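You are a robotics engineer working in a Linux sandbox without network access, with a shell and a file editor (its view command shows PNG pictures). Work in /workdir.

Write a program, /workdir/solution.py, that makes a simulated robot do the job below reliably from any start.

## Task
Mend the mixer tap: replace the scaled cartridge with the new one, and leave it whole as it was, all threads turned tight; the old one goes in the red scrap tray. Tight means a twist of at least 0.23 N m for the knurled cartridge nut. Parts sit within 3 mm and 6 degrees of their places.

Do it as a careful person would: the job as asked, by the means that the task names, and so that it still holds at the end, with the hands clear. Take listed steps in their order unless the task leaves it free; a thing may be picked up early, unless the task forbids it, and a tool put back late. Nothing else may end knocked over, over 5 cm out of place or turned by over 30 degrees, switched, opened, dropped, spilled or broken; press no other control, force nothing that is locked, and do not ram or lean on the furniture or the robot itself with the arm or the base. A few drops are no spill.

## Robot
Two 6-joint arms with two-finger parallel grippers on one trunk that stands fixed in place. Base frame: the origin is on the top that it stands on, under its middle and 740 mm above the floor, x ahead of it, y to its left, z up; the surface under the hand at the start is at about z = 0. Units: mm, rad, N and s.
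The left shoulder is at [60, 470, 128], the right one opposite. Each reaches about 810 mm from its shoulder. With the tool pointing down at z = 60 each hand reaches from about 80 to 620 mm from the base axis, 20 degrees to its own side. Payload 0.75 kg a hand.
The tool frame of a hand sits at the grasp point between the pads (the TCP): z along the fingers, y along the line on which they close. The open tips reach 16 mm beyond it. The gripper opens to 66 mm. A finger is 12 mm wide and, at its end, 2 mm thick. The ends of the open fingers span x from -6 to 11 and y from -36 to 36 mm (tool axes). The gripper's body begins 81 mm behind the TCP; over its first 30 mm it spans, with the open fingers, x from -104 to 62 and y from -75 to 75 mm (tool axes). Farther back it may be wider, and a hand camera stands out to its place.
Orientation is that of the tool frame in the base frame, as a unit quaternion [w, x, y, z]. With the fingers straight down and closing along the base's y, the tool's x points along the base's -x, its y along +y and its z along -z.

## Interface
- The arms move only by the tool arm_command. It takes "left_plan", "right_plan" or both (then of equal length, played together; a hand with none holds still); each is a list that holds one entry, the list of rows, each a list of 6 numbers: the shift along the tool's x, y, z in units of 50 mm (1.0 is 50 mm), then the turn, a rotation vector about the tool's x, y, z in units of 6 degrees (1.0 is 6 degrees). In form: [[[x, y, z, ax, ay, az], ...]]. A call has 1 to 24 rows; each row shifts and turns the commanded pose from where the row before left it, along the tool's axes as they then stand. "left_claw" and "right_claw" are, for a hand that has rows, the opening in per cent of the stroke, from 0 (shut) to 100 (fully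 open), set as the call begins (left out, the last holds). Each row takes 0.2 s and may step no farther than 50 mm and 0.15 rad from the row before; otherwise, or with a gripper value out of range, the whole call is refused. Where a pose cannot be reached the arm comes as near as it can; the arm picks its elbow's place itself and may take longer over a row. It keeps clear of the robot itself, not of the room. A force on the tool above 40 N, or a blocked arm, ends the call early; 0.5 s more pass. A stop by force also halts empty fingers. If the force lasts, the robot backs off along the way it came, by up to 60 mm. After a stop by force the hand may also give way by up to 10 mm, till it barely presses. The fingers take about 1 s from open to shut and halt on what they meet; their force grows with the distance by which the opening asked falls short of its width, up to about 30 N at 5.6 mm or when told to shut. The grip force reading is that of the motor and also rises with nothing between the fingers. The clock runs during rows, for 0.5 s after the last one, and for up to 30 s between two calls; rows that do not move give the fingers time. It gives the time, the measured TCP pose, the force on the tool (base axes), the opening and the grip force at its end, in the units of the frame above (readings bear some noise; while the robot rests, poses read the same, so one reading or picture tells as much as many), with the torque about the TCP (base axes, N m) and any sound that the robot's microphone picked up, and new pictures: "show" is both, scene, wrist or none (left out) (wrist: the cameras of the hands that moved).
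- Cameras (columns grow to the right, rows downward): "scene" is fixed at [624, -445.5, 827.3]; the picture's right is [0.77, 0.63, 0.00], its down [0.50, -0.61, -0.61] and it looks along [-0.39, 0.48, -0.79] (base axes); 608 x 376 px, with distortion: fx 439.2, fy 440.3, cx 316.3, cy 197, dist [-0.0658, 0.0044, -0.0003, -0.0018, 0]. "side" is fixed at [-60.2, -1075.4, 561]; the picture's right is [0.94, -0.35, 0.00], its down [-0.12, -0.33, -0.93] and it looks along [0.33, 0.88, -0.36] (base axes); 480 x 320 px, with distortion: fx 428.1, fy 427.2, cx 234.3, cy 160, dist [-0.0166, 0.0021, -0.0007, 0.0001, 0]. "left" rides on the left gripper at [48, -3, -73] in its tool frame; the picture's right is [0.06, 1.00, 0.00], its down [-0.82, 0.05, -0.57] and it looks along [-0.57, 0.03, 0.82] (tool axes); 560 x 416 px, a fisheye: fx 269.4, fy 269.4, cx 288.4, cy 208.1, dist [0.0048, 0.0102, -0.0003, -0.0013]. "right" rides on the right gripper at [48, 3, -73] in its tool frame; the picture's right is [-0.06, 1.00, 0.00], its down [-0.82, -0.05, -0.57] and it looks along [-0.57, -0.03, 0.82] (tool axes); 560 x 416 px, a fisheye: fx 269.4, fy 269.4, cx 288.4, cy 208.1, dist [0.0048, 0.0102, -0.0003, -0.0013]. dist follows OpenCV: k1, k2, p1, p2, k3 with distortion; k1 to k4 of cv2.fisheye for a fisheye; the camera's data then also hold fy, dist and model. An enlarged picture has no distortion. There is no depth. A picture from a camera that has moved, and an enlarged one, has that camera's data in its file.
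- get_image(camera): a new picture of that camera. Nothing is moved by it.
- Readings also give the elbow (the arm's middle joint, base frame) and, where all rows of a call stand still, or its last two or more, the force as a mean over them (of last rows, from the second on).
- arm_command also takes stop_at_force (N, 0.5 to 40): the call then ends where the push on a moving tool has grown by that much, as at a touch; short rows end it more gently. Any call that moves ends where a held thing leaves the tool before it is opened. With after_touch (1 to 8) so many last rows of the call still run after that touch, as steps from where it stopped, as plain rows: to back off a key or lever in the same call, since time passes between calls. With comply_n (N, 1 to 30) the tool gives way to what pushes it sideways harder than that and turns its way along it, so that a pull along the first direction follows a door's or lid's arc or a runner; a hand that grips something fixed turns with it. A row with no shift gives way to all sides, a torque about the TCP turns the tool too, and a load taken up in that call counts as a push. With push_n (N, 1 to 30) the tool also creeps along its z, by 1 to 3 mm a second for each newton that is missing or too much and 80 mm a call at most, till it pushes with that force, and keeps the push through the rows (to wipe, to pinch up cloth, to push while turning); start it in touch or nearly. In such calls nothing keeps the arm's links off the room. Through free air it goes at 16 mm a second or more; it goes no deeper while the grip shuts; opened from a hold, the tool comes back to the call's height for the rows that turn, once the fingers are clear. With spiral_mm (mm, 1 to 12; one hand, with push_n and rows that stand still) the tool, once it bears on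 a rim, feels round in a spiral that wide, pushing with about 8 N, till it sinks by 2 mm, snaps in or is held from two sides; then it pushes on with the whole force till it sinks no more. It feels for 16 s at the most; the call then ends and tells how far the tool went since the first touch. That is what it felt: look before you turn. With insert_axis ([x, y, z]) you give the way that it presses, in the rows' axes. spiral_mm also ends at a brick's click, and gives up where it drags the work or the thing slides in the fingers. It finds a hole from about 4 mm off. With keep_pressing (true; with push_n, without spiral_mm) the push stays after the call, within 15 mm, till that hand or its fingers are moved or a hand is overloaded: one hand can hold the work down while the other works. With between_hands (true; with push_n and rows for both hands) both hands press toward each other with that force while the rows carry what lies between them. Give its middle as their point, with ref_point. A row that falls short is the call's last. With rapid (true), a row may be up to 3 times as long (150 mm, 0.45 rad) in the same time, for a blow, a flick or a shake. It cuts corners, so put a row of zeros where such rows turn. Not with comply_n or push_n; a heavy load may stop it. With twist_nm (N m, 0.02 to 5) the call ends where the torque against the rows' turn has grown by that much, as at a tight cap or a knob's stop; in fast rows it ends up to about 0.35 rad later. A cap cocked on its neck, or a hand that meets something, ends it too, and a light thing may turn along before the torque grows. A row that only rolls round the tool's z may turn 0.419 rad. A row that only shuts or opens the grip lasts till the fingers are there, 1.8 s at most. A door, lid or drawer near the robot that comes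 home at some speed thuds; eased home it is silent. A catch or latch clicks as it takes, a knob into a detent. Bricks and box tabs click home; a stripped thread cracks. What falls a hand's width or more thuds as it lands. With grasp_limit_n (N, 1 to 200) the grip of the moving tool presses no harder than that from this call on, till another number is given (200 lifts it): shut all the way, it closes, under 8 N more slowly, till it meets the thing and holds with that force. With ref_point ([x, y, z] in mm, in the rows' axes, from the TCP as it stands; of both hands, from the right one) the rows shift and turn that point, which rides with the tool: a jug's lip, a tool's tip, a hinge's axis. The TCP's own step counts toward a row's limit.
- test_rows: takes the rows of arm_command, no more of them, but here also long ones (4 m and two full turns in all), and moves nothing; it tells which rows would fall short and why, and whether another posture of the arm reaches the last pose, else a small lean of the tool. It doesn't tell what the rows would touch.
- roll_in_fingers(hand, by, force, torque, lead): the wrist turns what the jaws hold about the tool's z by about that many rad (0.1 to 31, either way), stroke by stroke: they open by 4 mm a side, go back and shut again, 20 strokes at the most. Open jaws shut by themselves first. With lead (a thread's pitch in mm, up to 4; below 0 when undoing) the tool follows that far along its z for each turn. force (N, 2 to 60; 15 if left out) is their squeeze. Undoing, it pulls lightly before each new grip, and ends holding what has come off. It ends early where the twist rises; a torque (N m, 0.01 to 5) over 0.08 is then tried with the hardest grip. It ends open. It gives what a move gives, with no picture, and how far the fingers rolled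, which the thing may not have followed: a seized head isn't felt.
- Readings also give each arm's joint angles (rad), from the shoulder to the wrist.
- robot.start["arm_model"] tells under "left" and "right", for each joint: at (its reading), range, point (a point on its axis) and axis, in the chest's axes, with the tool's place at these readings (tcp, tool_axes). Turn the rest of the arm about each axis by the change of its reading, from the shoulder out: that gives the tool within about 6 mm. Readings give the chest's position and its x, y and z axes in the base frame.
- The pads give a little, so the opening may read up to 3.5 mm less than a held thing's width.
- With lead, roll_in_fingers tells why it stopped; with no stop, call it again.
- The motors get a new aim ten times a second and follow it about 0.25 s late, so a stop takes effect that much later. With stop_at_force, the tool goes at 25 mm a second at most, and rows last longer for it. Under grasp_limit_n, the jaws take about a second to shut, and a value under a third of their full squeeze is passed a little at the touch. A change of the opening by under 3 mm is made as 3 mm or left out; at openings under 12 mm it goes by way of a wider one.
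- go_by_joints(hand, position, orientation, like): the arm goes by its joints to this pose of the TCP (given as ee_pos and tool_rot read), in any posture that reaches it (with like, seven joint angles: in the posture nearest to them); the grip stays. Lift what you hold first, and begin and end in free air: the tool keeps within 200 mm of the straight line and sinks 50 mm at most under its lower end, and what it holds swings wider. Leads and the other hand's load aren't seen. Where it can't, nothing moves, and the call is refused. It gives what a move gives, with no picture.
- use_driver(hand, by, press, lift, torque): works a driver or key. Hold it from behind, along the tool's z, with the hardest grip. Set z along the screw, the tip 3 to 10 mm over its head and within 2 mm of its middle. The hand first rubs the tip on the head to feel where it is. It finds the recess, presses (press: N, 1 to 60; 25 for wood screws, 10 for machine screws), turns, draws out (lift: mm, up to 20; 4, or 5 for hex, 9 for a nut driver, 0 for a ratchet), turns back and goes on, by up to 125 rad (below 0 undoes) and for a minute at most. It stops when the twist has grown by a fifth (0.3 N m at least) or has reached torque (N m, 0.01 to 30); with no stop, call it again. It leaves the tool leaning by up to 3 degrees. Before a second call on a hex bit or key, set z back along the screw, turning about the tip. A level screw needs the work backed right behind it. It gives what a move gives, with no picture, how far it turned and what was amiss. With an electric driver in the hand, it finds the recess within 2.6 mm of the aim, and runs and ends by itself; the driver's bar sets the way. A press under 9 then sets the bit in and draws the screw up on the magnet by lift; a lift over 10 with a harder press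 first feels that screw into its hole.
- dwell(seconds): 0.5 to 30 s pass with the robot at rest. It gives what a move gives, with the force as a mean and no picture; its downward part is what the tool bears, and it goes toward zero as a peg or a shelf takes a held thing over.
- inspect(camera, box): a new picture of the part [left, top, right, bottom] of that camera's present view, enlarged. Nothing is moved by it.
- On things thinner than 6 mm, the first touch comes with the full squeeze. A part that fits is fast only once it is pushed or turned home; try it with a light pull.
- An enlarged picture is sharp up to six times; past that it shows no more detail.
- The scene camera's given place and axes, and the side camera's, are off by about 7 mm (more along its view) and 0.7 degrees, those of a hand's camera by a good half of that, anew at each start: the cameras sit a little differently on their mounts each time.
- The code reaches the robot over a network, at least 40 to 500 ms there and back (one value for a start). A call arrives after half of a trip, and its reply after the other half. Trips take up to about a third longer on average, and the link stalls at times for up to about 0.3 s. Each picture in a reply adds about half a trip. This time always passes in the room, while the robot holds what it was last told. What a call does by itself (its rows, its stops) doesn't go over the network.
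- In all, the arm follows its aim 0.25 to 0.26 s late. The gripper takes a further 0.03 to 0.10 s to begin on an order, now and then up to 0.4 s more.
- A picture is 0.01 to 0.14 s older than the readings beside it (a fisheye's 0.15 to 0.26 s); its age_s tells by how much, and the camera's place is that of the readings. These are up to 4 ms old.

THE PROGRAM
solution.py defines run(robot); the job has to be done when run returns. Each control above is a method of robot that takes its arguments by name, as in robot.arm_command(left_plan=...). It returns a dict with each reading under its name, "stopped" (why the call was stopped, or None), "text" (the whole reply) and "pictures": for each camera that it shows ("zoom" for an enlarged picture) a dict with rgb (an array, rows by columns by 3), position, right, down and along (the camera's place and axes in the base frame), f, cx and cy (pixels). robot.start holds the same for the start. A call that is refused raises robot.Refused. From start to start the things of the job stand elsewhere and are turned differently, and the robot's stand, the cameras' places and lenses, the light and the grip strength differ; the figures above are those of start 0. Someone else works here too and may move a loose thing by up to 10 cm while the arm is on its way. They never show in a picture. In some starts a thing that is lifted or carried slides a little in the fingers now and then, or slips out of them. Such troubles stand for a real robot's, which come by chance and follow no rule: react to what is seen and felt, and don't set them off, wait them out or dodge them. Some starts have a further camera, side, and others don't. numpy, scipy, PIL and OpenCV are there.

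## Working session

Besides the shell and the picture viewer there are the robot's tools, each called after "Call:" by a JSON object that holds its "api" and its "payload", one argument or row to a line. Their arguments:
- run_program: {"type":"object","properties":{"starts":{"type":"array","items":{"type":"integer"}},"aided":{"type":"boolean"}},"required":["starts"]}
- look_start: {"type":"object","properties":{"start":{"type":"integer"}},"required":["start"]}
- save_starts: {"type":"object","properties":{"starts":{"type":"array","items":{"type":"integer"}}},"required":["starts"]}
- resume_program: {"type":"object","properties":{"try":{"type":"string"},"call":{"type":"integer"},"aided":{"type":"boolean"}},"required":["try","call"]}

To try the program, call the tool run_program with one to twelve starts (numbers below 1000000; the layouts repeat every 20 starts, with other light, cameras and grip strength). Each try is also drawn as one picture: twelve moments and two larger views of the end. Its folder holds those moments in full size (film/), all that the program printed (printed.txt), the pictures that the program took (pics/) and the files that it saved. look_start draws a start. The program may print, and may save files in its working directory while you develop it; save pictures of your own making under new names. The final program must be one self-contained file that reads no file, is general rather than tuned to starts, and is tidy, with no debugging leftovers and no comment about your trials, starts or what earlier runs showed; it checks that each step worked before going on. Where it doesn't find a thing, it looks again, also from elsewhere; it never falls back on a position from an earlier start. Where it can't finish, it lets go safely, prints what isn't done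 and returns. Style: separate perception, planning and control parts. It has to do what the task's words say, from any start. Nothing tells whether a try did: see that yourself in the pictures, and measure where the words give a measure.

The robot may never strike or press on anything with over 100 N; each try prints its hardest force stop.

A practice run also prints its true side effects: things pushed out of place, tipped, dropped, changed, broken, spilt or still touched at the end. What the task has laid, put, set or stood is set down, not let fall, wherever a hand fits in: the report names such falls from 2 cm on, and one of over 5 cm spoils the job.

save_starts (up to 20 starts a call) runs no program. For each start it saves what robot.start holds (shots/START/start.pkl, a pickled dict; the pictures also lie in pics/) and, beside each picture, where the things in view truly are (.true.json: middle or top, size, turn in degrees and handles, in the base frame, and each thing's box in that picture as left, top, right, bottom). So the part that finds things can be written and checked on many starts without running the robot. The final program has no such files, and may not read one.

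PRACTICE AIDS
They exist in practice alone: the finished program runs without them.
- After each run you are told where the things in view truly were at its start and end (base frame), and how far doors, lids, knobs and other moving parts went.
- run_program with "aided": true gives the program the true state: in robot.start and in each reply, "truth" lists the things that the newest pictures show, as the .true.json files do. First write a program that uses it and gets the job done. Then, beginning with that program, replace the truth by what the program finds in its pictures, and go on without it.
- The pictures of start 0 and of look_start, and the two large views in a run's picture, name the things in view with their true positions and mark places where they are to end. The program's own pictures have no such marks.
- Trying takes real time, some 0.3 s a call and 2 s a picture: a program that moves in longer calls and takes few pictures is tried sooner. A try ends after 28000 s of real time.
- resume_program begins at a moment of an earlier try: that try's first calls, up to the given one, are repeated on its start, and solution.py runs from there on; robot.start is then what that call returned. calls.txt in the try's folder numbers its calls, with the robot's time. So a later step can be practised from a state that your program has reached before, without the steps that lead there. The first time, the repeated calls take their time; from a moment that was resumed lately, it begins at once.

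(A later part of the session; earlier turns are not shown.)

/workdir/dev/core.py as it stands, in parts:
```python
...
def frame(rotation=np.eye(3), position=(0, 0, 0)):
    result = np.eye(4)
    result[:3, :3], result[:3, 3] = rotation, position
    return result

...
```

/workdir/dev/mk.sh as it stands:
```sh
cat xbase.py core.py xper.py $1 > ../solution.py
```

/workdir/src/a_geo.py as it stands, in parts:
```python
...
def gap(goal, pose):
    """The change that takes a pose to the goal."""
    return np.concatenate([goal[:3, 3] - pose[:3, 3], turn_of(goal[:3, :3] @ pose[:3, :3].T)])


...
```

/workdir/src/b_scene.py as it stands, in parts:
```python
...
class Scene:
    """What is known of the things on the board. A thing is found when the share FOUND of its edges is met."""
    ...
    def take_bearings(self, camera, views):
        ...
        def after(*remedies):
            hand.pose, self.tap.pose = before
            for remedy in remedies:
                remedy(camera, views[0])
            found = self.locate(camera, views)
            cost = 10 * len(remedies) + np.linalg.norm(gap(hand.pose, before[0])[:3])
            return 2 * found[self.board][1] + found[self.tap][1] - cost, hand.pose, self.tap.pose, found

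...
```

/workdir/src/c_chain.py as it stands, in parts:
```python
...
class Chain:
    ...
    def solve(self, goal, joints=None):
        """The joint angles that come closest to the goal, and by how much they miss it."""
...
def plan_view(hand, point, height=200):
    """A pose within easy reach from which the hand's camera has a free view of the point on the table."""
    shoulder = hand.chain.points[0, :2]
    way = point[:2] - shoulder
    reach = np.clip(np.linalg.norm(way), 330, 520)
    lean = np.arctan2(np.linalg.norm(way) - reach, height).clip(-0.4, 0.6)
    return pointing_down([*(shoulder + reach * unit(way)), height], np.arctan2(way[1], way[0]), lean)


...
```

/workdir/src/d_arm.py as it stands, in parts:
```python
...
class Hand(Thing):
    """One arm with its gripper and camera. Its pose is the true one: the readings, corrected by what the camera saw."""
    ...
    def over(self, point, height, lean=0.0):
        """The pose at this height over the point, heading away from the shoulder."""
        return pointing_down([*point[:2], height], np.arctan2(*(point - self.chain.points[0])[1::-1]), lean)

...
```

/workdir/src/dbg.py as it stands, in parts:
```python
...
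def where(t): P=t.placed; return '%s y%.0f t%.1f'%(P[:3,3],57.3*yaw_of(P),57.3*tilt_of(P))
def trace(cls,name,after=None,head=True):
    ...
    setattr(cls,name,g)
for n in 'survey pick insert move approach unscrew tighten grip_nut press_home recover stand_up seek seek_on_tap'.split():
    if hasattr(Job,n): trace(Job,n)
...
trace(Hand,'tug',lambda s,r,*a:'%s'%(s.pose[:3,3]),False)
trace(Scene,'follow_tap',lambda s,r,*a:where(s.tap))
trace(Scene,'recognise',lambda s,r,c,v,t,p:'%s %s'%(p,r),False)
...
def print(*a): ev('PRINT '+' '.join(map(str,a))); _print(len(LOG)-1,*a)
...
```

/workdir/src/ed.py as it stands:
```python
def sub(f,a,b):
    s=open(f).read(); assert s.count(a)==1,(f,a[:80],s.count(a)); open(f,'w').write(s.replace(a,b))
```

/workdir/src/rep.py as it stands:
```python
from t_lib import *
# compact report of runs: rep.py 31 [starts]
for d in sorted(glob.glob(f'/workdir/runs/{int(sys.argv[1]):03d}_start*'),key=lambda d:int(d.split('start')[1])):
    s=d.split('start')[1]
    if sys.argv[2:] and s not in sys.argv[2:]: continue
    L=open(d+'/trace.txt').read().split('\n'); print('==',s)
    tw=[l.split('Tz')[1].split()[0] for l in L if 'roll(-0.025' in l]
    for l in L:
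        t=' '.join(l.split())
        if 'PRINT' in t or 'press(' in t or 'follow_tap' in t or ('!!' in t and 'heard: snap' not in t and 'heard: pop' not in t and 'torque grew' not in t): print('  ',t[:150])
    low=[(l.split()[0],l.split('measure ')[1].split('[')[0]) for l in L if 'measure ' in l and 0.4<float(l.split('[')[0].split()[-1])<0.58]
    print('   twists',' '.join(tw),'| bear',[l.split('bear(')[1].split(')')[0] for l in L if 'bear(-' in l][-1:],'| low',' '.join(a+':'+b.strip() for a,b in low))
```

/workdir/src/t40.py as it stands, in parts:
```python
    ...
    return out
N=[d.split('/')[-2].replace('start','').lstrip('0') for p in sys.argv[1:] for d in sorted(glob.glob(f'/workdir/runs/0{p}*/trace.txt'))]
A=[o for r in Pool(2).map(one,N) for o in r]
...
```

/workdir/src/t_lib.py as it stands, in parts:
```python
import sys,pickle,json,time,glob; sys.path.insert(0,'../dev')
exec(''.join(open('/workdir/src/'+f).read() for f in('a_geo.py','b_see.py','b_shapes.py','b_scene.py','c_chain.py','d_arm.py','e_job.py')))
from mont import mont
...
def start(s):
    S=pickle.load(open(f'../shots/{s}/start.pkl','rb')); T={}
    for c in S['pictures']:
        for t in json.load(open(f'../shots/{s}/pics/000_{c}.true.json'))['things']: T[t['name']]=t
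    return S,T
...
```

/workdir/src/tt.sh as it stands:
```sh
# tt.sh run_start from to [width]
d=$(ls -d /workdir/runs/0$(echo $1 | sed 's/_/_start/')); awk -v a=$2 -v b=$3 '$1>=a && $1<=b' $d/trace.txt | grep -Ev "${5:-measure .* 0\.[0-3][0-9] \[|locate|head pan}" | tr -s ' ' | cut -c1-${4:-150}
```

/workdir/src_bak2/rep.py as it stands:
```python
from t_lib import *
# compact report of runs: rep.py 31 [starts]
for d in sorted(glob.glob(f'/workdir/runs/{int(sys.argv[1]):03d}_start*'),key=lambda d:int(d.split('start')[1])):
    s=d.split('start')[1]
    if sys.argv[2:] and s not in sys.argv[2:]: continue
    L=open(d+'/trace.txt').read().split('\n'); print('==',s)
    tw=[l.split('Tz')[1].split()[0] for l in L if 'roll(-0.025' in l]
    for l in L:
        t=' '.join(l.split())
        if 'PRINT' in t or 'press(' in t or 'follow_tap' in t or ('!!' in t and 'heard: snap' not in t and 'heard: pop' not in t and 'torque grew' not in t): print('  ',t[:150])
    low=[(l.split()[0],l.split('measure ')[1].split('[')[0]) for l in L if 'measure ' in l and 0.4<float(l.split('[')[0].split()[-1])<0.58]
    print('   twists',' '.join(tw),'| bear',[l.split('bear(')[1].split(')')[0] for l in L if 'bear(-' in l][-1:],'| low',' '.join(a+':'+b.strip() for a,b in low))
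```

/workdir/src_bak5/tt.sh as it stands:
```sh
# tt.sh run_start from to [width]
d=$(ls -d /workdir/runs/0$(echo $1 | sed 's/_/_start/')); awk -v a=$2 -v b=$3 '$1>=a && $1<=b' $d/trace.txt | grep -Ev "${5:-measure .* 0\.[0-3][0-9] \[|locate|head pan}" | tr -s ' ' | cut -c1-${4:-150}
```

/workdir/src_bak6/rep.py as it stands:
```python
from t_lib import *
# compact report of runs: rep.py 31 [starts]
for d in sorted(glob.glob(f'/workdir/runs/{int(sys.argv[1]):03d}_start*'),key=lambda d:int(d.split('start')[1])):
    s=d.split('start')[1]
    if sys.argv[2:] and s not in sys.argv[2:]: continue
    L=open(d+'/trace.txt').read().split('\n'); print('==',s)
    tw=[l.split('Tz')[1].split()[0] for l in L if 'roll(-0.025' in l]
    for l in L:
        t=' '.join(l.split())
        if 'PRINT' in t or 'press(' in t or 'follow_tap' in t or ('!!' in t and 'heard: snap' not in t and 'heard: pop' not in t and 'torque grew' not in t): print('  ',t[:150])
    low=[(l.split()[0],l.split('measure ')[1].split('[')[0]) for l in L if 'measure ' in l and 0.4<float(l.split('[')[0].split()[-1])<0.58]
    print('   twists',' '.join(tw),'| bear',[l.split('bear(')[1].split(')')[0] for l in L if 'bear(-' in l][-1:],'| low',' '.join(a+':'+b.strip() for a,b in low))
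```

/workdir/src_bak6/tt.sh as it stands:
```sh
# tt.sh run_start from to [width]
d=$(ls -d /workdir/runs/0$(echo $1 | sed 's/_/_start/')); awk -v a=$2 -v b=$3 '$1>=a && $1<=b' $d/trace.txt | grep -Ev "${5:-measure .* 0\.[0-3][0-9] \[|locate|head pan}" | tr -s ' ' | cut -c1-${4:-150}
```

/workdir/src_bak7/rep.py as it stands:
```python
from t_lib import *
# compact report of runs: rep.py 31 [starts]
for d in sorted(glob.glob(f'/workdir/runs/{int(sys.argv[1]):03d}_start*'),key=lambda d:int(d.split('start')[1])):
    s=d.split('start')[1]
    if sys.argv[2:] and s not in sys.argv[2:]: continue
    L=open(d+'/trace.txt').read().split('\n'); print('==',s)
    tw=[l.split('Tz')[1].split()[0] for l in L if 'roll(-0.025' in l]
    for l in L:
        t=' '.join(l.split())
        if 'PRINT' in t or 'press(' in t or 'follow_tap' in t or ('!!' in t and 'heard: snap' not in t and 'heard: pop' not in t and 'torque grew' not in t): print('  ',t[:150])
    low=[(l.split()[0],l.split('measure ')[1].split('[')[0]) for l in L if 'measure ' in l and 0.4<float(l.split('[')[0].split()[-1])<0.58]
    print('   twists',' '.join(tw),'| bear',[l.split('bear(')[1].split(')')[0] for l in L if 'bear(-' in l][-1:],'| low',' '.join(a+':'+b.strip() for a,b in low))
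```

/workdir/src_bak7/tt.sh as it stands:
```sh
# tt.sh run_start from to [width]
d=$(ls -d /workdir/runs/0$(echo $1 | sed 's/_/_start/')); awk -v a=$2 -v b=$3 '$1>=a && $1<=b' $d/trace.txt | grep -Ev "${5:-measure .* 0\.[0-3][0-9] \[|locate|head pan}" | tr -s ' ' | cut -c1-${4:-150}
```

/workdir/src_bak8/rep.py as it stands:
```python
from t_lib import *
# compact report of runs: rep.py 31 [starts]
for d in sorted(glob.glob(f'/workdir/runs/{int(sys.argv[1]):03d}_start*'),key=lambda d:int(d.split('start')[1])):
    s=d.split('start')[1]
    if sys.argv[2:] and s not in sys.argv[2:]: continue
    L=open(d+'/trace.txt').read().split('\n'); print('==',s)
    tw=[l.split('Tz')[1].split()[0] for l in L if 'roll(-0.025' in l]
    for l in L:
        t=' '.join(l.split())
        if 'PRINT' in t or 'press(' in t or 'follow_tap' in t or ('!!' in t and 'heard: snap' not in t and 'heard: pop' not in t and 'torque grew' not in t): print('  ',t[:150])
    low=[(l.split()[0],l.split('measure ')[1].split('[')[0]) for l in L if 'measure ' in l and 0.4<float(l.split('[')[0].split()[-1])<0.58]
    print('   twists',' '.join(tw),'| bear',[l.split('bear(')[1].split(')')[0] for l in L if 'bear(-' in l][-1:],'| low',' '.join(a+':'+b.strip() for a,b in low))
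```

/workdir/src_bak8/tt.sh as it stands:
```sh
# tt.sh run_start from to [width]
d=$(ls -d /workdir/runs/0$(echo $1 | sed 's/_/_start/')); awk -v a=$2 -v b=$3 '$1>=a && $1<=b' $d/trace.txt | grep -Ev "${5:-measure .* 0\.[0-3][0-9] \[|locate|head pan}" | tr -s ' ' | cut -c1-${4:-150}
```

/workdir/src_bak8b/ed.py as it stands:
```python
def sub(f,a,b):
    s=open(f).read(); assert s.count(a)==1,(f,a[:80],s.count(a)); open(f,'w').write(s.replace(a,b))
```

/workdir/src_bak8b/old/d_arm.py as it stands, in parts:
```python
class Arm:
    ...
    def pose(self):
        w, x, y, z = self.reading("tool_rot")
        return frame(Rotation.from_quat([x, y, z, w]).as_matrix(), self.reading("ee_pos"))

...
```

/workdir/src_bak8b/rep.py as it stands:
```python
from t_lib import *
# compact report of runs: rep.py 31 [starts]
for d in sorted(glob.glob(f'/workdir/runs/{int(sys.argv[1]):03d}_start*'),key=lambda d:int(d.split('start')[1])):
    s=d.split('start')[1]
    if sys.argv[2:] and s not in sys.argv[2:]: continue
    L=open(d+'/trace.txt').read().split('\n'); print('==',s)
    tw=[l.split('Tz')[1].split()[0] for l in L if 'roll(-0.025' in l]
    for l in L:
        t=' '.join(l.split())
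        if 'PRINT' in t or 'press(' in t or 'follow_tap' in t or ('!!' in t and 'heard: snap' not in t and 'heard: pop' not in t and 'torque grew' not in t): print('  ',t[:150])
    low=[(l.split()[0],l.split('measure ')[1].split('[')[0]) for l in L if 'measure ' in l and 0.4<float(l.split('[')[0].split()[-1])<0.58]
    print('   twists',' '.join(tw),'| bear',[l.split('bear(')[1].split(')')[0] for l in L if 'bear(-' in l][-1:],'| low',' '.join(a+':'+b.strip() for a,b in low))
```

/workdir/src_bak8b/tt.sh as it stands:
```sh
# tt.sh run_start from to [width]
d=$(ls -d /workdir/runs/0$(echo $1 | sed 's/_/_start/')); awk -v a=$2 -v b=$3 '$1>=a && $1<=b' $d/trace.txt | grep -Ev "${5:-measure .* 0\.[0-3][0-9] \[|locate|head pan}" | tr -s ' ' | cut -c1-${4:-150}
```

View /workdir/v/a.png

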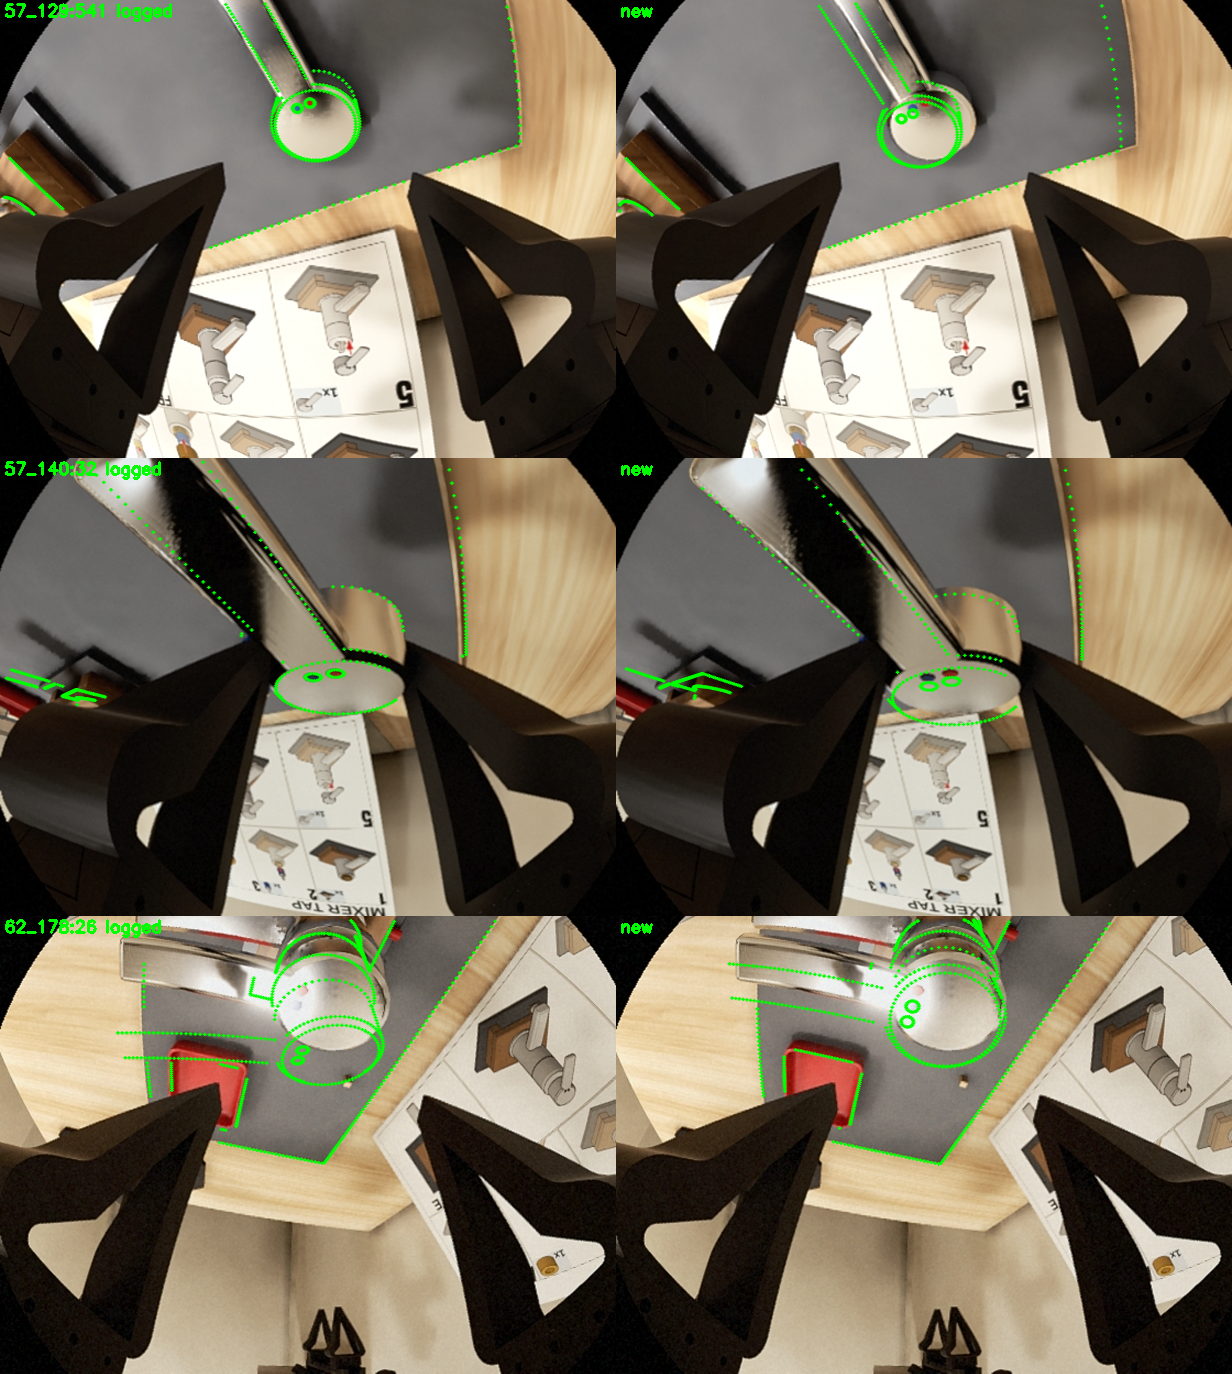

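```bash
cd /workdir/src; python3 - <<'E'
from ed import sub
sub('b_scene.py','''            cost = 10 * len(remedies) + np.linalg.norm(gap(hand.pose, before[0])[:3])
''','''            shifts = [np.linalg.norm(gap(thing.pose, pose)[:3]) for thing, pose in zip((hand, self.tap), before)]
            cost = 10 * len(remedies) + 3 * shifts[0] + shifts[1]
''')
E
timeout 560 python3 t40.py 58 62 56 57 55 52 53 54 51 50
```

```text
(no output)
```

```bash
cd /workdir/src; timeout 280 python3 t38.py new 100 8 2 | cut -c1-170;  timeout 280 python3 t38.py new 100 1.5 0.4 12 | cut -c1-170
```

```text
['new', '100', '8', '2'] 668 rel>3: 2 hand>5: 5 tap>4: 2 median [0.03 0.32 0.03 0.29 2.99] cpu max 5.180262919999997
   367 ('58_146', 448, [1.0, 56.0, 0.88, 176.0]) [37.51 38.13  5.66  1.85  2.99  0.71 64.    0.29 73.  ]
   181 ('55_139', 32, [0.98, 122.0, 0.85, 165.0]) [ 13.07  14.81   4.21   1.35   4.23   0.63 101.     0.62 138.  ]
['new', '100', '1.5', '0.4', '12'] 668 rel>3: 3 hand>5: 2 tap>4: 3 median [0.03 0.45 0.03 0.4  2.96] cpu max 5.229980204
   181 ('55_139', 32, [0.98, 122.0, 0.85, 165.0]) [  7.49  25.4    1.31  20.82   5.04   0.96 129.     0.47  92.  ]
   271 ('55_142', 497, [1.0, 221.0, 0.68, 207.0]) [  7.49   1.09   0.31   7.07   5.2    1.   218.     0.21  56.  ]
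   469 ('58_150', 465, [0.95, 87.0, 0.9, 95.0]) [ 6.51  5.79  0.58  9.56  3.16  0.99 92.    0.9  95.  ]
```

```bash
cd /workdir/src; cat > t42.py <<'E'
# reach of the calibration and on-tap views in all layouts
from t_lib import *
class Robot: Refused=RuntimeError
for s in range(20):
    S,T=start(s); tap=np.array(T['grey work board']['centre'])+[10,0,-11]; r=Robot(); r.start=S; sc=Scene(); o=[]
    for side in('left','right'):
        H=Hand(r,side,frame(position=-tap),S)
        for g in(plan_view(H,np.zeros(3),235),H.over(np.zeros(3),215,.35)):
            q,m=H.chain.solve(g); o.append('%.0f/%.2f'%(m,q[2]))
    print(s,tap[:2],*o)
E
python3 t42.py | awk '!s[$2$3$4]++'; (timeout 3000 python3 t40.py 58 62 56 57 55 52 53 54 51 50 > /workdir/v/replay.txt 2>&1 &) ; sleep 1
```

```text
0 [370. -20.] 0/0.99 0/0.78 0/0.73 0/1.05
1 [320.  30.] 0/0.56 0/1.27 0/0.88 0/0.92
3 [270.  30.] 0/0.82 0/1.39 0/0.69 0/1.08
4 [270. -20.] 0/0.59 0/1.14 0/0.74 0/1.34
6 [320.  30.] 0/0.55 0/1.27 0/0.88 0/0.92
8 [370.  30.] 0/0.65 0/1.11 0/1.04 0/0.68
10 [320. -20.] 0/0.81 0/0.99 0/0.38 0/1.22
11 [220. -20.] 0/0.47 0/1.24 0/0.91 0/1.44
17 [320.  80.] 0/0.98 0/1.48 0/1.16 2/0.38
18 [220. -20.] 0/0.48 0/1.24 0/0.91 0/1.44
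```

```bash
cd /workdir/src; python3 - <<'E'
from ed import sub
sub('c_chain.py','''330, 520)''','''330, 720 - height)''')
E
python3 t42.py | awk '!s[$2$3$4]++'; sleep 500; cat /workdir/v/replay.txt
```

```text
0 [370. -20.] 0/1.37 0/0.78 0/1.22 0/1.05
1 [320.  30.] 0/1.02 0/1.27 0/1.30 0/0.92
3 [270.  30.] 0/0.87 0/1.39 0/1.20 0/1.08
4 [270. -20.] 0/1.15 0/1.14 0/0.93 0/1.34
8 [370.  30.] 0/1.18 0/1.11 0/1.41 0/0.68
10 [320. -20.] 0/1.26 0/0.99 0/1.08 0/1.22
11 [220. -20.] 0/1.05 0/1.24 0/0.91 0/1.44
17 [320.  80.] 0/0.98 0/1.48 0/1.49 2/0.38
19 [370. -20.] 0/1.38 0/0.78 0/1.22 0/1.05
```

```bash
for i in $(seq 56); do pgrep -f t40.py >/dev/null || break; sleep 10; done; cat /workdir/v/replay.txt
```

```text
multiprocessing.pool.RemoteTraceback: 
"""
Traceback (most recent call last):
  File "/workdir/src/t40.py", line 5, in one
    R=Run(n); out=[]
  File "/workdir/src/t_lib.py", line 21, in __init__
    s.LOG,s.EV=pickle.load(open(s.dir+'/log.pkl','rb'))
                           ~~~~^^^^^^^^^^^^^^^^^^^^^^^
FileNotFoundError: [Errno 2] No such file or directory: '/workdir/runs/050_start116/log.pkl'
"""

The above exception was the direct cause of the following exception:

Traceback (most recent call last):
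  File "/workdir/src/t40.py", line 16, in <module>
    A=[o for r in Pool(2).map(one,N) for o in r]
                  ~~~~~~~~~~~^^^^^^^
FileNotFoundError: [Errno 2] No such file or directory: '/workdir/runs/050_start116/log.pkl'
```

```bash
cd /workdir/src; sed -i 's#0{p}\*/trace.txt#0{p}*/log.pkl#' t40.py; (timeout 3000 python3 t40.py 58 62 56 57 55 52 53 54 > /workdir/v/replay.txt 2>&1 &); python3 - <<'E'
from ed import sub
sub('dbg.py',"for n in 'survey pick","for n in 'survey calibrate pick")
sub('dbg.py',"trace(Scene,'follow_tap'","trace(Scene,'take_bearings',lambda s,r,c,v:'bearings %s %s tap %s'%(r,c.parent.pose[:3,3],where(s.tap)),False)\ntrace(Scene,'follow_tap'")
E
awk 'length>120{print FILENAME": "FNR}' a_geo.py b_*.py c_chain.py d_arm.py e_job.py; sh mk.sh dbg.py
```

```text
b_scene.py: 154
```

Call:
{"api": "run_program", "payload": {
  "starts": [178,191,194,198,197,180],
  "aided": true
}}

```text
start 178: the program ran to its end; ended at 846 s after 545 calls; force stops 0; side effects: none; picture: runs/063_start178/film.png
truly, at the start (base frame, mm): new cartridge middle [171.0, 96.0, 38.0], turned 135.0 degrees; cartridge cover middle [220.0, -20.0, 124.0], turned -90.0 degrees; mixer lever middle [191.0, -20.0, 156.0], turned -90.0 degrees; mixer scrap top [155.0, -225.0, 13.0], turned -90.0 degrees; tap leaflet middle [483.0, -51.0, 133.0], turned -90.0 degrees; basin mixer tap middle [192.0, -20.0, 63.0], turned -90.0 degrees; red scrap tray middle [155.0, -225.0, 20.0], turned -90.0 degrees; grey work board middle [210.0, -20.0, 11.0], turned -90.0 degrees
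truly, at the end (base frame, mm): new cartridge middle [220.0, -20.0, 130.0], turned 90.0 degrees; cartridge cover middle [220.0, -19.0, 124.0], turned -90.0 degrees; knurled cartridge nut middle [220.0, -20.0, 121.0], turned 12.0 degrees; mixer lever middle [191.0, -20.0, 156.0], turned -91.0 degrees; scaled cartridge middle [154.0, -231.0, 42.0], turned 4.0 degrees; mixer scrap top [155.0, -225.0, 13.0], turned -90.0 degrees; red scrap tray middle [155.0, -225.0, 20.0], turned -90.0 degrees; tap leaflet middle [483.0, -51.0, 133.0], turned -90.0 degrees
256 Trouble: the fingers did not close squarely on the new cartridge
269 Trouble: the new cartridge has moved
542 The tap is mended.
calls 546 pics 97 clock 845.6 real 1289 cpu 62

start 191: the program ran to its end; ended at 944 s after 554 calls; force stops 0; side effects: none; picture: runs/063_start191/film.png
truly, at the start (base frame, mm): new cartridge middle [207.0, 204.0, 38.0], turned -143.0 degrees; cartridge cover middle [220.0, -20.0, 124.0], turned -90.0 degrees; mixer lever middle [191.0, -20.0, 156.0], turned -90.0 degrees; mixer scrap top [155.0, -225.0, 13.0], turned -90.0 degrees; basin mixer tap middle [192.0, -20.0, 63.0], turned -90.0 degrees; tap leaflet middle [487.0, -27.0, 133.0], turned -87.0 degrees; red scrap tray middle [155.0, -225.0, 20.0], turned -90.0 degrees; grey work board middle [210.0, -20.0, 11.0], turned -90.0 degrees
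truly, at the end (base frame, mm): new cartridge middle [220.0, -20.0, 130.0], turned -180.0 degrees; cartridge cover middle [220.0, -20.0, 124.0], turned -83.0 degrees; mixer lever middle [191.0, -20.0, 156.0], turned -91.0 degrees; scaled cartridge middle [154.0, -227.0, 42.0], turned 90.0 degrees; mixer scrap top [155.0, -226.0, 13.0], turned -90.0 degrees; red scrap tray middle [155.0, -226.0, 20.0], turned -90.0 degrees; tap leaflet middle [487.0, -27.0, 133.0], turned -87.0 degrees
429 Trouble: the cover is not where it was
551 The tap is mended.
calls 555 pics 99 clock 944.0 real 1432 cpu 67

start 194: the program ran to its end; ended at 847 s after 534 calls; force stops 0; side effects: none; picture: runs/063_start194/film.png
truly, at the start (base frame, mm): new cartridge middle [196.0, 178.0, 38.0], turned -100.0 degrees; cartridge cover middle [220.0, -20.0, 124.0], turned -90.0 degrees; mixer lever middle [191.0, -20.0, 156.0], turned -90.0 degrees; mixer scrap top [155.0, -225.0, 13.0], turned -90.0 degrees; basin mixer tap middle [192.0, -20.0, 63.0], turned -90.0 degrees; tap leaflet middle [481.0, 21.0, 133.0], turned -91.0 degrees; grey work board middle [210.0, -20.0, 11.0], turned -90.0 degrees; red scrap tray middle [155.0, -225.0, 20.0], turned -90.0 degrees
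truly, at the end (base frame, mm): new cartridge middle [223.0, -23.0, 130.0], turned -92.0 degrees; cartridge cover middle [223.0, -23.0, 124.0], turned -94.0 degrees; mixer lever middle [194.0, -22.0, 156.0], turned -91.0 degrees; scaled cartridge middle [155.0, -229.0, 42.0], turned -87.0 degrees; mixer scrap top [155.0, -225.0, 13.0], turned -90.0 degrees; red scrap tray middle [155.0, -225.0, 20.0], turned -90.0 degrees; tap leaflet middle [481.0, 21.0, 133.0], turned -91.0 degrees
531 The tap is mended.
calls 535 pics 97 clock 846.7 real 1277 cpu 70

start 198: the program ran to its end; ended at 1000 s after 600 calls; force stops 0; side effects: none; picture: runs/063_start198/film.png
truly, at the start (base frame, mm): new cartridge middle [171.0, 96.0, 38.0], turned 135.0 degrees; cartridge cover middle [220.0, -20.0, 124.0], turned -90.0 degrees; mixer lever middle [191.0, -20.0, 156.0], turned -90.0 degrees; mixer scrap top [155.0, -225.0, 13.0], turned -90.0 degrees; basin mixer tap middle [192.0, -20.0, 63.0], turned -90.0 degrees; tap leaflet middle [483.0, -51.0, 133.0], turned -90.0 degrees; grey work board middle [210.0, -20.0, 11.0], turned -90.0 degrees; red scrap tray middle [155.0, -225.0, 20.0], turned -90.0 degrees
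truly, at the end (base frame, mm): new cartridge middle [222.0, -23.0, 130.0], turned 89.0 degrees; cartridge cover middle [222.0, -23.0, 124.0], turned -90.0 degrees; mixer lever middle [193.0, -23.0, 156.0], turned -91.0 degrees; scaled cartridge middle [156.0, -226.0, 42.0], turned 30.0 degrees; mixer scrap top [155.0, -225.0, 13.0], turned -90.0 degrees; red scrap tray middle [155.0, -225.0, 20.0], turned -90.0 degrees; tap leaflet middle [483.0, -51.0, 133.0], turned -90.0 degrees
182 Trouble: the nut slipped out of the fingers
205 Trouble: the nut slipped out of the fingers
597 The tap is mended.
calls 601 pics 104 clock 999.6 real 1451 cpu 61

start 197: the program ran to its end; ended at 1050 s after 544 calls; force stops 0; side effects: none; picture: runs/063_start197/film.png
truly, at the start (base frame, mm): new cartridge middle [338.0, 257.0, 38.0], turned 165.0 degrees; cartridge cover middle [320.0, 80.0, 124.0], turned -90.0 degrees; mixer lever middle [291.0, 80.0, 156.0], turned -90.0 degrees; mixer scrap top [255.0, -125.0, 13.0], turned -90.0 degrees; basin mixer tap middle [292.0, 80.0, 63.0], turned -90.0 degrees; grey work board middle [310.0, 80.0, 11.0], turned -90.0 degrees; tap leaflet middle [598.0, 111.0, 133.0], turned -91.0 degrees; red scrap tray middle [255.0, -125.0, 20.0], turned -90.0 degrees
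truly, at the end (base frame, mm): new cartridge middle [320.0, 80.0, 130.0], turned 89.0 degrees; cartridge cover middle [321.0, 79.0, 124.0], turned -90.0 degrees; mixer lever middle [292.0, 80.0, 156.0], turned -89.0 degrees; scaled cartridge middle [260.0, -121.0, 42.0], turned -151.0 degrees; mixer scrap top [255.0, -125.0, 13.0], turned -90.0 degrees; red scrap tray middle [255.0, -125.0, 20.0], turned -90.0 degrees; basin mixer tap middle [292.0, 80.0, 63.0], turned -90.0 degrees; tap leaflet middle [598.0, 111.0, 133.0], turned -91.0 degrees; grey work board middle [310.0, 80.0, 11.0], turned -90.0 degrees
428 Trouble: the cover is not where it was
541 The tap is mended.
calls 545 pics 102 clock 1049.7 real 1472 cpu 69

start 180: the program ran to its end; ended at 1128 s after 581 calls; force stops 0; side effects: none; picture: runs/063_start180/film.png
truly, at the start (base frame, mm): new cartridge middle [387.0, 181.0, 38.0], turned 24.0 degrees; cartridge cover middle [370.0, -20.0, 124.0], turned -90.0 degrees; mixer lever middle [341.0, -20.0, 156.0], turned -90.0 degrees; mixer scrap top [305.0, -225.0, 13.0], turned -90.0 degrees; red scrap tray middle [305.0, -225.0, 20.0], turned -90.0 degrees; basin mixer tap middle [342.0, -20.0, 63.0], turned -90.0 degrees; grey work board middle [360.0, -20.0, 11.0], turned -90.0 degrees; tap leaflet middle [639.0, -6.0, 133.0], turned -90.0 degrees
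truly, at the end (base frame, mm): new cartridge middle [372.0, -21.0, 130.0], turned -92.0 degrees; cartridge cover middle [371.0, -20.0, 124.0], turned -94.0 degrees; knurled cartridge nut middle [372.0, -21.0, 121.0], turned 72.0 degrees; mixer lever middle [343.0, -19.0, 156.0], turned -93.0 degrees; scaled cartridge middle [304.0, -224.0, 42.0], turned -150.0 degrees; mixer scrap top [305.0, -225.0, 13.0], turned -90.0 degrees; red scrap tray middle [305.0, -225.0, 20.0], turned -90.0 degrees
301 Trouble: the nut is not where it was
322 Trouble: the nut slipped out of the fingers
578 The tap is mended.
calls 582 pics 106 clock 1127.4 real 1575 cpu 85
```

```bash
cd /workdir/src; cat /workdir/v/replay.txt | cut -c1-150; python3 rep.py 63 | cut -c1-190; grep -h -A6 'calibrate(' ../runs/063*/trace.txt | grep 'locate W' | tr -s ' ' | cut -c1-90
```

```text
1891 not borne out 174 slow 136 cpu max 4.9
58_152 50 True hand 2.8 tap 1.4 locate W b 1.00/134 t 0.56/81 d[ 1.00/216 0.54/177
62_171 31 False hand 4.7 tap 6.3 locate W b 0.80/40 t 0.98/103 d[ 0.98/51 0.97/103
62_178 21 True hand 12.8 tap 1.1 locate W b 1.00/106 t 0.24/33 d[ 1.00/155 0.88/210
62_178 26 False hand 13.1 tap 1.2 locate W b 0.72/151 t 0.32/96 d[ 1.00/207 0.41/86
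56_140 30 False hand 10.5 tap 0.2 locate W b 0.88/28 t 0.53/61 d[- 0.88/42 0.55/58
57_140 32 False hand 2.2 tap 115.7 locate W b 0.87/52 t 0.65/83 d[- 0.98/54 0.23/33
55_133 29 False hand 2.9 tap 1.0 locate W b 0.82/31 t 0.61/65 d[  0.82/31 0.98/91
55_133 46 False hand 2.4 tap 2.5 locate W b 0.64/117 t 0.90/394 d 0.75/137 0.90/395
55_135 49 False hand 3.3 tap 3.3 locate W b 0.65/118 t 0.92/411 d 0.76/139 0.92/410
55_137 234 True hand 2.5 tap 2.7 locate W b 0.76/95 t 0.84/605 d[ 0.88/108 0.83/600
55_142 452 True hand 3.8 tap 0.0 locate W b 0.62/67 t 0.00/0 d[-0 0.98/107 0.00/0
55_143 282 True hand 4.2 tap 2.6 locate W b 0.73/119 t 0.79/460 d 0.92/146 0.84/487
52_122 71 False hand 4.1 tap 2.3 locate W b 0.78/29 t 0.98/48 d[- 1.00/43 0.79/41
52_123 373 True hand 2.9 tap 1.9 locate W b 0.67/97 t 0.69/275 d[ 0.78/112 0.87/347
52_125 478 True hand 2.4 tap 2.1 locate W b 0.75/79 t 0.86/203 d[ 0.83/89 0.84/200
52_128 40 True hand 2.1 tap 1.7 locate W b 0.67/110 t 0.81/286 d 0.95/141 0.87/309
53_122 12 True hand 5.4 tap 5.4 locate W b 0.75/104 t 0.53/126 d 0.93/128 0.77/181
53_122 31 False hand 7.1 tap 1.3 locate W b 1.00/44 t 0.45/10 d[- 0.83/43 0.38/17
53_122 50 True hand 2.7 tap 3.0 locate W b 0.91/203 t 0.63/254 d 0.79/175 0.89/357
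53_122 158 True hand 6.1 tap 1.9 locate W b 0.73/162 t 0.71/235 d 0.97/215 0.85/280
53_122 568 True hand 3.7 tap 0.0 locate W b 0.74/83 t 0.00/0 d[-0 0.98/105 0.00/0
53_128 162 False hand 8.9 tap 1.2 locate W b 0.75/24 t 0.57/4 d[ 0 0.83/29 0.45/29
54_128 558 False hand 4.8 tap 0.1 locate W b 0.98/50 t 0.23/29 d[  0.58/49 0.91/72
== 178
   6 follow_tap(camera)
   48 follow_tap(camera)
   153 follow_tap(camera)
   256 PRINT Trouble: the fingers did not close squarely on the new cartridge
   269 PRINT Trouble: the new cartridge has moved
   542 PRINT The tap is mended.
   twists 0.25 0.29 0.37 0.44 | bear ['-14'] | low 24:new cartridge 0.42
== 180
   19 follow_tap(camera)
   22 follow_tap(camera)
   36 follow_tap(camera)
   52 follow_tap(camera)
   75 follow_tap(camera)
   301 PRINT Trouble: the nut is not where it was
   322 !! stopped in row 4 (left hand): the held thing left the tool; the commanded pose is now the measured one
   322 PRINT Trouble: the nut slipped out of the fingers
   529 follow_tap(camera)
   578 PRINT The tap is mended.
   twists 0.19 0.28 0.41 0.44 | bear ['-18'] | low 29:new cartridge 0.45 29:new cartridge 0.57 29:new cartridge 0.45 52:lever 0.47 55:lever 0.42 119:nut 0.53 307:nut 0.49 328:nut 0.49
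== 191
   54 follow_tap(camera)
   429 PRINT Trouble: the cover is not where it was
   488 follow_tap(camera)
   517 !! the left tool went since the first touch: [0.3, 0.8, -0.8]
   517 press(6) {'spiral_mm': 3} [ 2.7 2.7 145.2] y0 t0.3
   551 PRINT The tap is mended.
   twists 0.23 0.19 0.27 0.32 0.37 0.43 | bear ['-18'] | low 29:new cartridge 0.55 29:new cartridge 0.52 434:cover 0.57 434:cover 0.44
== 194
   168 follow_tap(camera)
   276 follow_tap(camera)
   531 PRINT The tap is mended.
   twists 0.15 0.33 0.41 | bear ['-18'] | low 31:new cartridge 0.55 31:new cartridge 0.42 31:new cartridge 0.47
== 197
   10 follow_tap(camera)
   428 PRINT Trouble: the cover is not where it was
   541 PRINT The tap is mended.
   twists 0.24 0.35 0.41 | bear ['-18'] | low 433:cover 0.50 433:cover 0.47 433:cover 0.46
== 198
   182 !! stopped in row 2 (right hand): the held thing left the tool; the commanded pose is now the measured one
   182 PRINT Trouble: the nut slipped out of the fingers
   205 !! stopped in row 8 (right hand): the held thing left the tool; the commanded pose is now the measured one
   205 PRINT Trouble: the nut slipped out of the fingers
   218 follow_tap(camera)
   597 PRINT The tap is mended.
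   twists 0.23 0.34 0.36 0.25 0.20 0.36 0.39 | bear ['-22'] | low 190:nut 0.44 190:nut 0.48 190:nut 0.51 190:nut 0.56 190:nut 0.45
6 locate W b 0.70/100 t 0.30/68 d[ 0.3 -0.3 -2. 0.4 0.2 -2.5] tap [ 0. -0.5] -1.3
6 locate W b 1.00/150 t 0.84/193 d[ 1.3 4.2 4.6 -0.7 0.1 -0.1] tap [0.2 1. ] 0.3
6 locate W b 1.00/150 t 0.85/194 d[ 0. 0.3 0. -0. 0. -0. ] tap [0.2 1.3] 0.3
6 locate W b 1.00/150 t 0.85/195 d[ 0. 0.1 -0. -0. 0. -0. ] tap [0.2 1.4] 0.3
6 locate W b 1.00/150 t 0.84/193 d[ 1.3 4.2 4.6 -0.7 0.1 -0.1] tap [0.2 1. ] 0.3
5 locate W b 1.00/150 t 0.71/163 d[-0.2 0.4 -0.2 -0.1 0.2 -0.1] tap [0.1 0.6] -0.3
11 locate W b 1.00/153 t 0.65/159 d[ 0.8 -0.5 0.1 0.3 0.8 0.2] tap [-0.9 -0.3] -0.5
5 locate W b 0.99/145 t 0.78/177 d[-1.2 1.3 -0.1 -0.5 -0.3 0.2] tap [0.3 1.4] 0.1
11 locate W b 1.00/146 t 0.86/185 d[-0.9 0. -0.3 0.2 -0. 0.1] tap [-0.1 -0.3] 0.3
5 locate W b 1.00/141 t 0.85/191 d[ 0.9 0.7 0.1 -0.2 -0.1 0. ] tap [0.3 1.3] 0.4
11 locate W b 0.99/143 t 0.80/172 d[-3.3 0.9 0.2 -0.1 -0.2 0.1] tap [ 0.1 -0.3] 0.2
4 locate W b 1.00/154 t 0.89/190 d[ 0.8 1. -0.6 -0.2 0.2 -0.1] tap [0.2 0.8] 0.2
10 locate W b 0.47/68 t 0.29/71 d[-2.6 -1.7 0.8 1.7 0.2 -0.7] tap [1.8 1.5] -0.3
10 locate W b 0.99/150 t 0.74/178 d[-8.5 4.6 4.7 -1.4 -1.3 0.5] tap [-0.1 0.3] 0.2
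5 locate W b 1.00/145 t 0.83/184 d[-0.3 -0.4 1.3 0. -0.3 -0.2] tap [0.1 1.4] 0.1
11 locate W b 1.00/141 t 0.84/180 d[-1.3 -1. 0. 0.2 -0.1 0.2] tap [ 0. -0.] 0.3
```

```bash
cd /workdir/src; sh tt.sh 63_178 240 275 170 | head -40; echo ======; sh tt.sh 63_198 160 212 170 | head -60
```

```text
241 measure old cartridge 0.88 [ -65.5 -210.2 13. ] y94 t0.0 d[-0.9 -5.5 0. 0. 0. 4.1]
241 stand_up(new cartridge)
241 move(new cartridge)
241 pick(new cartridge)
241 approach(left hand,new cartridge,w7 z[-0. -0.1 -1. ])
245 travel(left hand,[-49.4 114.4 123.3],32) miss [-1. -0.9 1. -0.4 0.3 0.3] q [ 1.3 0.1 1.82 -0.04 1.09 -0.14]
248 take_bearings(camera) bearings True [-48.8 115.5 121.2] tap [-0.6 0.4 0. ] y1 t0.0
248 measure new cartridge 0.79 [-49. 116.2 9. ] y1 t0.0 d[ 0.6 -0.1 0. 0. 0. -4.1]
250 creep [-48.9 114.3 86.3] True: 1.2/35/3.8 0.4/18/0.4 1.2/-1/0.4
252 measure new cartridge 0.81 [-49. 116.3 9. ] y0 t0.0 d[ 0. 0.1 0. 0. 0. -1. ]
255 creep [-49. 114.4 68.3] True: 0.6/17/1.3 1.0/11/0.4 0.4/5/0.4 0.7/0/0.6
256 set_fingers(0) -> 9.2 at [-47.6 114.2 68.1]
256 PRINT Trouble: the fingers did not close squarely on the new cartridge
256 recover()
257 set_fingers(34.2) -> 34.3 at [-47.7 114. 67.8]
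260 creep [-47.7 114. 100. ] True: 0.0/-32/0.0 2.7/-22/0.7 1.8/-11/0.4 0.5/-1/0.2
260 stand_up(new cartridge)
260 move(new cartridge)
260 pick(new cartridge)
260 approach(left hand,new cartridge,w7 z[-0. -0.1 -1. ])
261 travel(left hand,[-49. 114.4 123.3],32) miss [ 0.3 -1.4 0.3 0.2 0.2 -0.1] q [ 1.29 0.09 1.83 -0.02 1.08 -0.24]
264 take_bearings(camera) bearings True [-49.1 115.6 123.7] tap [-0.6 0.4 0. ] y1 t0.0
264 measure new cartridge 0.79 [-47.5 116.2 9. ] y-11 t0.0 d[ 1.4 -0.1 0. 0. 0. -11.6]
267 creep [-47.9 114.3 86.3] True: 1.7/37/11.6 1.3/19/1.6 3.0/3/0.4 0.5/-0/0.2
269 measure new cartridge 0.81 [-48. 116.1 9. ] y-24 t0.0 d[ -0.5 -0.1 0. 0. 0. -12.8]
269 PRINT Trouble: the new cartridge has moved
269 recover()
270 set_fingers(56.3) -> 56.4 at [-49.4 114.4 84.2]
270 stand_up(new cartridge)
270 move(new cartridge)
270 pick(new cartridge)
270 approach(left hand,new cartridge,w7 z[ 0.1 0. -1. ])
271 travel(left hand,[-46.3 115.3 123.3],32) miss [-1.6 -3.2 2.4 -0.5 -0.2 0. ] q [ 1.34 0.12 1.8 -0.16 1.14 1. ]
274 take_bearings(camera) bearings True [-43.2 118.6 122.2] tap [-0. -0. 0.] y-0 t0.0
274 measure new cartridge 0.85 [-47.2 116.4 9. ] y-45 t0.0 d[ 0.8 0.3 0. 0. 0. -20.7]
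======
160 roll(-2.69,0.4) q6 -0.007 Tz 0.01 at [ 0.2 -3.1 135.8]
163 creep [ 0.2 -3.1 160.8] True: 0.0/-25/0.0 0.7/-15/0.5 0.7/-3/0.4 0.7/3/0.1
163 move(nut)
163 pick(nut)
163 approach(right hand,nut,w39 z[ 0. 0. -1.])
164 travel(right hand,[ 2. 2.5 200.5],64.4) miss [ 1.3 1.1 -2.6 -0.3 0. -0.2] q [1.22 0.43 1.06 0.02 1.65 0.24]
167 take_bearings(camera) bearings True [ 1.2 3.5 203.1] tap [ 2.9 -1. 0. ] y-2 t0.0
167 measure nut 0.77 [ 3. -0.9 112.9] y-2 t0.4 d[ 0.2 0.1 -0.1 -0.4 0.2 -0. ]
171 creep [ 4.6 1.6 155.4] True: 3.9/48/2.5 1.6/29/0.5 1.3/6/0.9 0.3/4/0.7 0.6/-2/0.3
173 measure nut 0.85 [ 3. -0.8 112.8] y-2 t0.5 d[-0.1 0.1 -0.1 0.1 0.2 0. ]
176 creep [ 4.6 1.7 137.3] True: 0.5/16/0.4 0.3/10/0.6 0.4/5/0.6 0.2/-1/0.9
177 set_fingers(0) -> 39.5 at [ 4.7 1.5 134.2]
179 creep [ 3. -0.8 118.8] True: 0.0/-6/0.0 1.1/-3/0.4 0.2/0/0.3
182 !! stopped in row 2 (right hand): the held thing left the tool; the commanded pose is now the measured one
182 creep [ 3. -0.8 175.8] exc: 0.2/-57/0.3 0.3/-49/0.5 0.2/-39/0.7
182 PRINT Trouble: the nut slipped out of the fingers
182 recover()
183 set_fingers(33.8) -> 33.8 at [ 5.1 2.5 168.9]
186 creep [ 5.1 2.5 193.9] True: 0.0/-25/0.0 0.8/-14/0.2 1.6/-3/0.3 0.9/2/0.4
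186 seek_on_tap(right hand,nut)
187 travel(right hand,[ 2.9 -1. 215. ]) miss [-0.4 -0.5 1.3 0.2 -0.2 0. ] q [1.22 0.17 1.45 0.02 1.18 0.08]
190 take_bearings(camera) bearings True [ 2.5 -0.9 214.7] tap [ 2.4 -1.1 0. ] y-2 t0.0
190 measure nut 0.40 [ 2.4 -1.1 114. ] y-2 t16.2 d[0. 0. 0. 0. 0. 0.]
190 measure nut 0.59 [ 2.5 -4. 115.1] y-2 t5.1 d[ 0.1 -3. 1.1 6.3 -0.1 0. ]
190 measure nut 0.44 [ 2.4 -1.1 114. ] y-2 t16.2 d[0. 0. 0. 0. 0. 0.]
190 measure nut 0.48 [ 2.4 -1.1 114. ] y-2 t11.5 d[0. 0. 0. 0. 0. 0.]
190 measure nut 0.82 [ 2.6 -1.5 113.4] y-2 t0.4 d[ 0.2 -0.5 -0.6 -0.4 0. -0. ]
190 measure nut 0.61 [ -0. -2.1 114.4] y-2 t6.5 d[-2.4 -1.1 0.4 -0.7 -4.9 0. ]
190 measure nut 0.51 [ 3.6 -5.7 110.6] y-2 t17.3 d[ 1.3 -4.6 -3.4 1.9 0.4 0. ]
190 measure nut 0.56 [ -1.3 -5.3 110.1] y-2 t13.9 d[-3.6 -4.3 -3.9 2.4 0.5 0. ]
190 measure nut 0.45 [ 2.4 -1.1 114. ] y-2 t16.2 d[0. 0. 0. 0. 0. 0.]
190 unscrew()
191 travel(right hand,[ 2.4 -1.1 200. ],66) miss [ 1.3 0.9 1. -0.1 -0.2 -0.4] q [1.22 0.26 1.35 0.03 1.33 0.07]
194 take_bearings(camera) bearings True [ 1.4 -3.6 198.1] tap [ 2.7 -2.7 0. ] y-2 t0.0
194 measure nut 0.81 [ 2.9 -2.8 112.9] y-2 t0.0 d[ 0.2 -0.1 -0.1 0. 0. 0. ]
195 travel(right hand,[ 2.7 -2.7 160. ]) miss [-1.6 -0.5 0. -0.1 0.5 0.4] q [1.22 0.42 1.21 0.01 1.51 0.09]
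195 grip_nut(right hand,-2.7,0.5)
196 roll(-2.61,0.4) q6 2.693 Tz -0.02 at [ 4.7 -2.1 160.5]
199 take_bearings(camera) bearings True [ 5.2 -2.7 161. ] tap [ 2.9 -3.6 0. ] y-2 t0.0
199 measure nut 0.91 [ 3.1 -3.6 113.3] y-2 t0.0 d[0.2 0. 0.3 0. 0. 0. ]
203 creep [ 3.2 -4.1 137.8] True: 2.6/23/0.6 1.4/22/0.5 1.1/14/1.4 0.3/7/1.1 0.2/1/1.0
204 set_fingers(0) -> 39.8 at [ 3.7 -4.4 137.6]
205 !! stopped in row 8 (right hand): the held thing left the tool; the commanded pose is now the measured one
205 roll(5.4,0.25) q6 0.891 Tz 0.01 at [-26.7 4.7 138.5]
205 PRINT Trouble: the nut slipped out of the fingers
205 recover()
206 set_fingers(25) -> 24.7 at [-33.1 6.8 139. ]
209 creep [-33.1 6.8 174. ] True: 0.0/-35/0.0 6.0/-25/1.0 1.8/-10/0.5 1.1/-1/0.9
209 unscrew()
210 travel(right hand,[ 2.9 -3.6 200. ],66) miss [ 0.1 -0.7 3. 0.4 -0.1 0.1] q [1.22 0.27 1.33 0.02 1.35 0.09]
```

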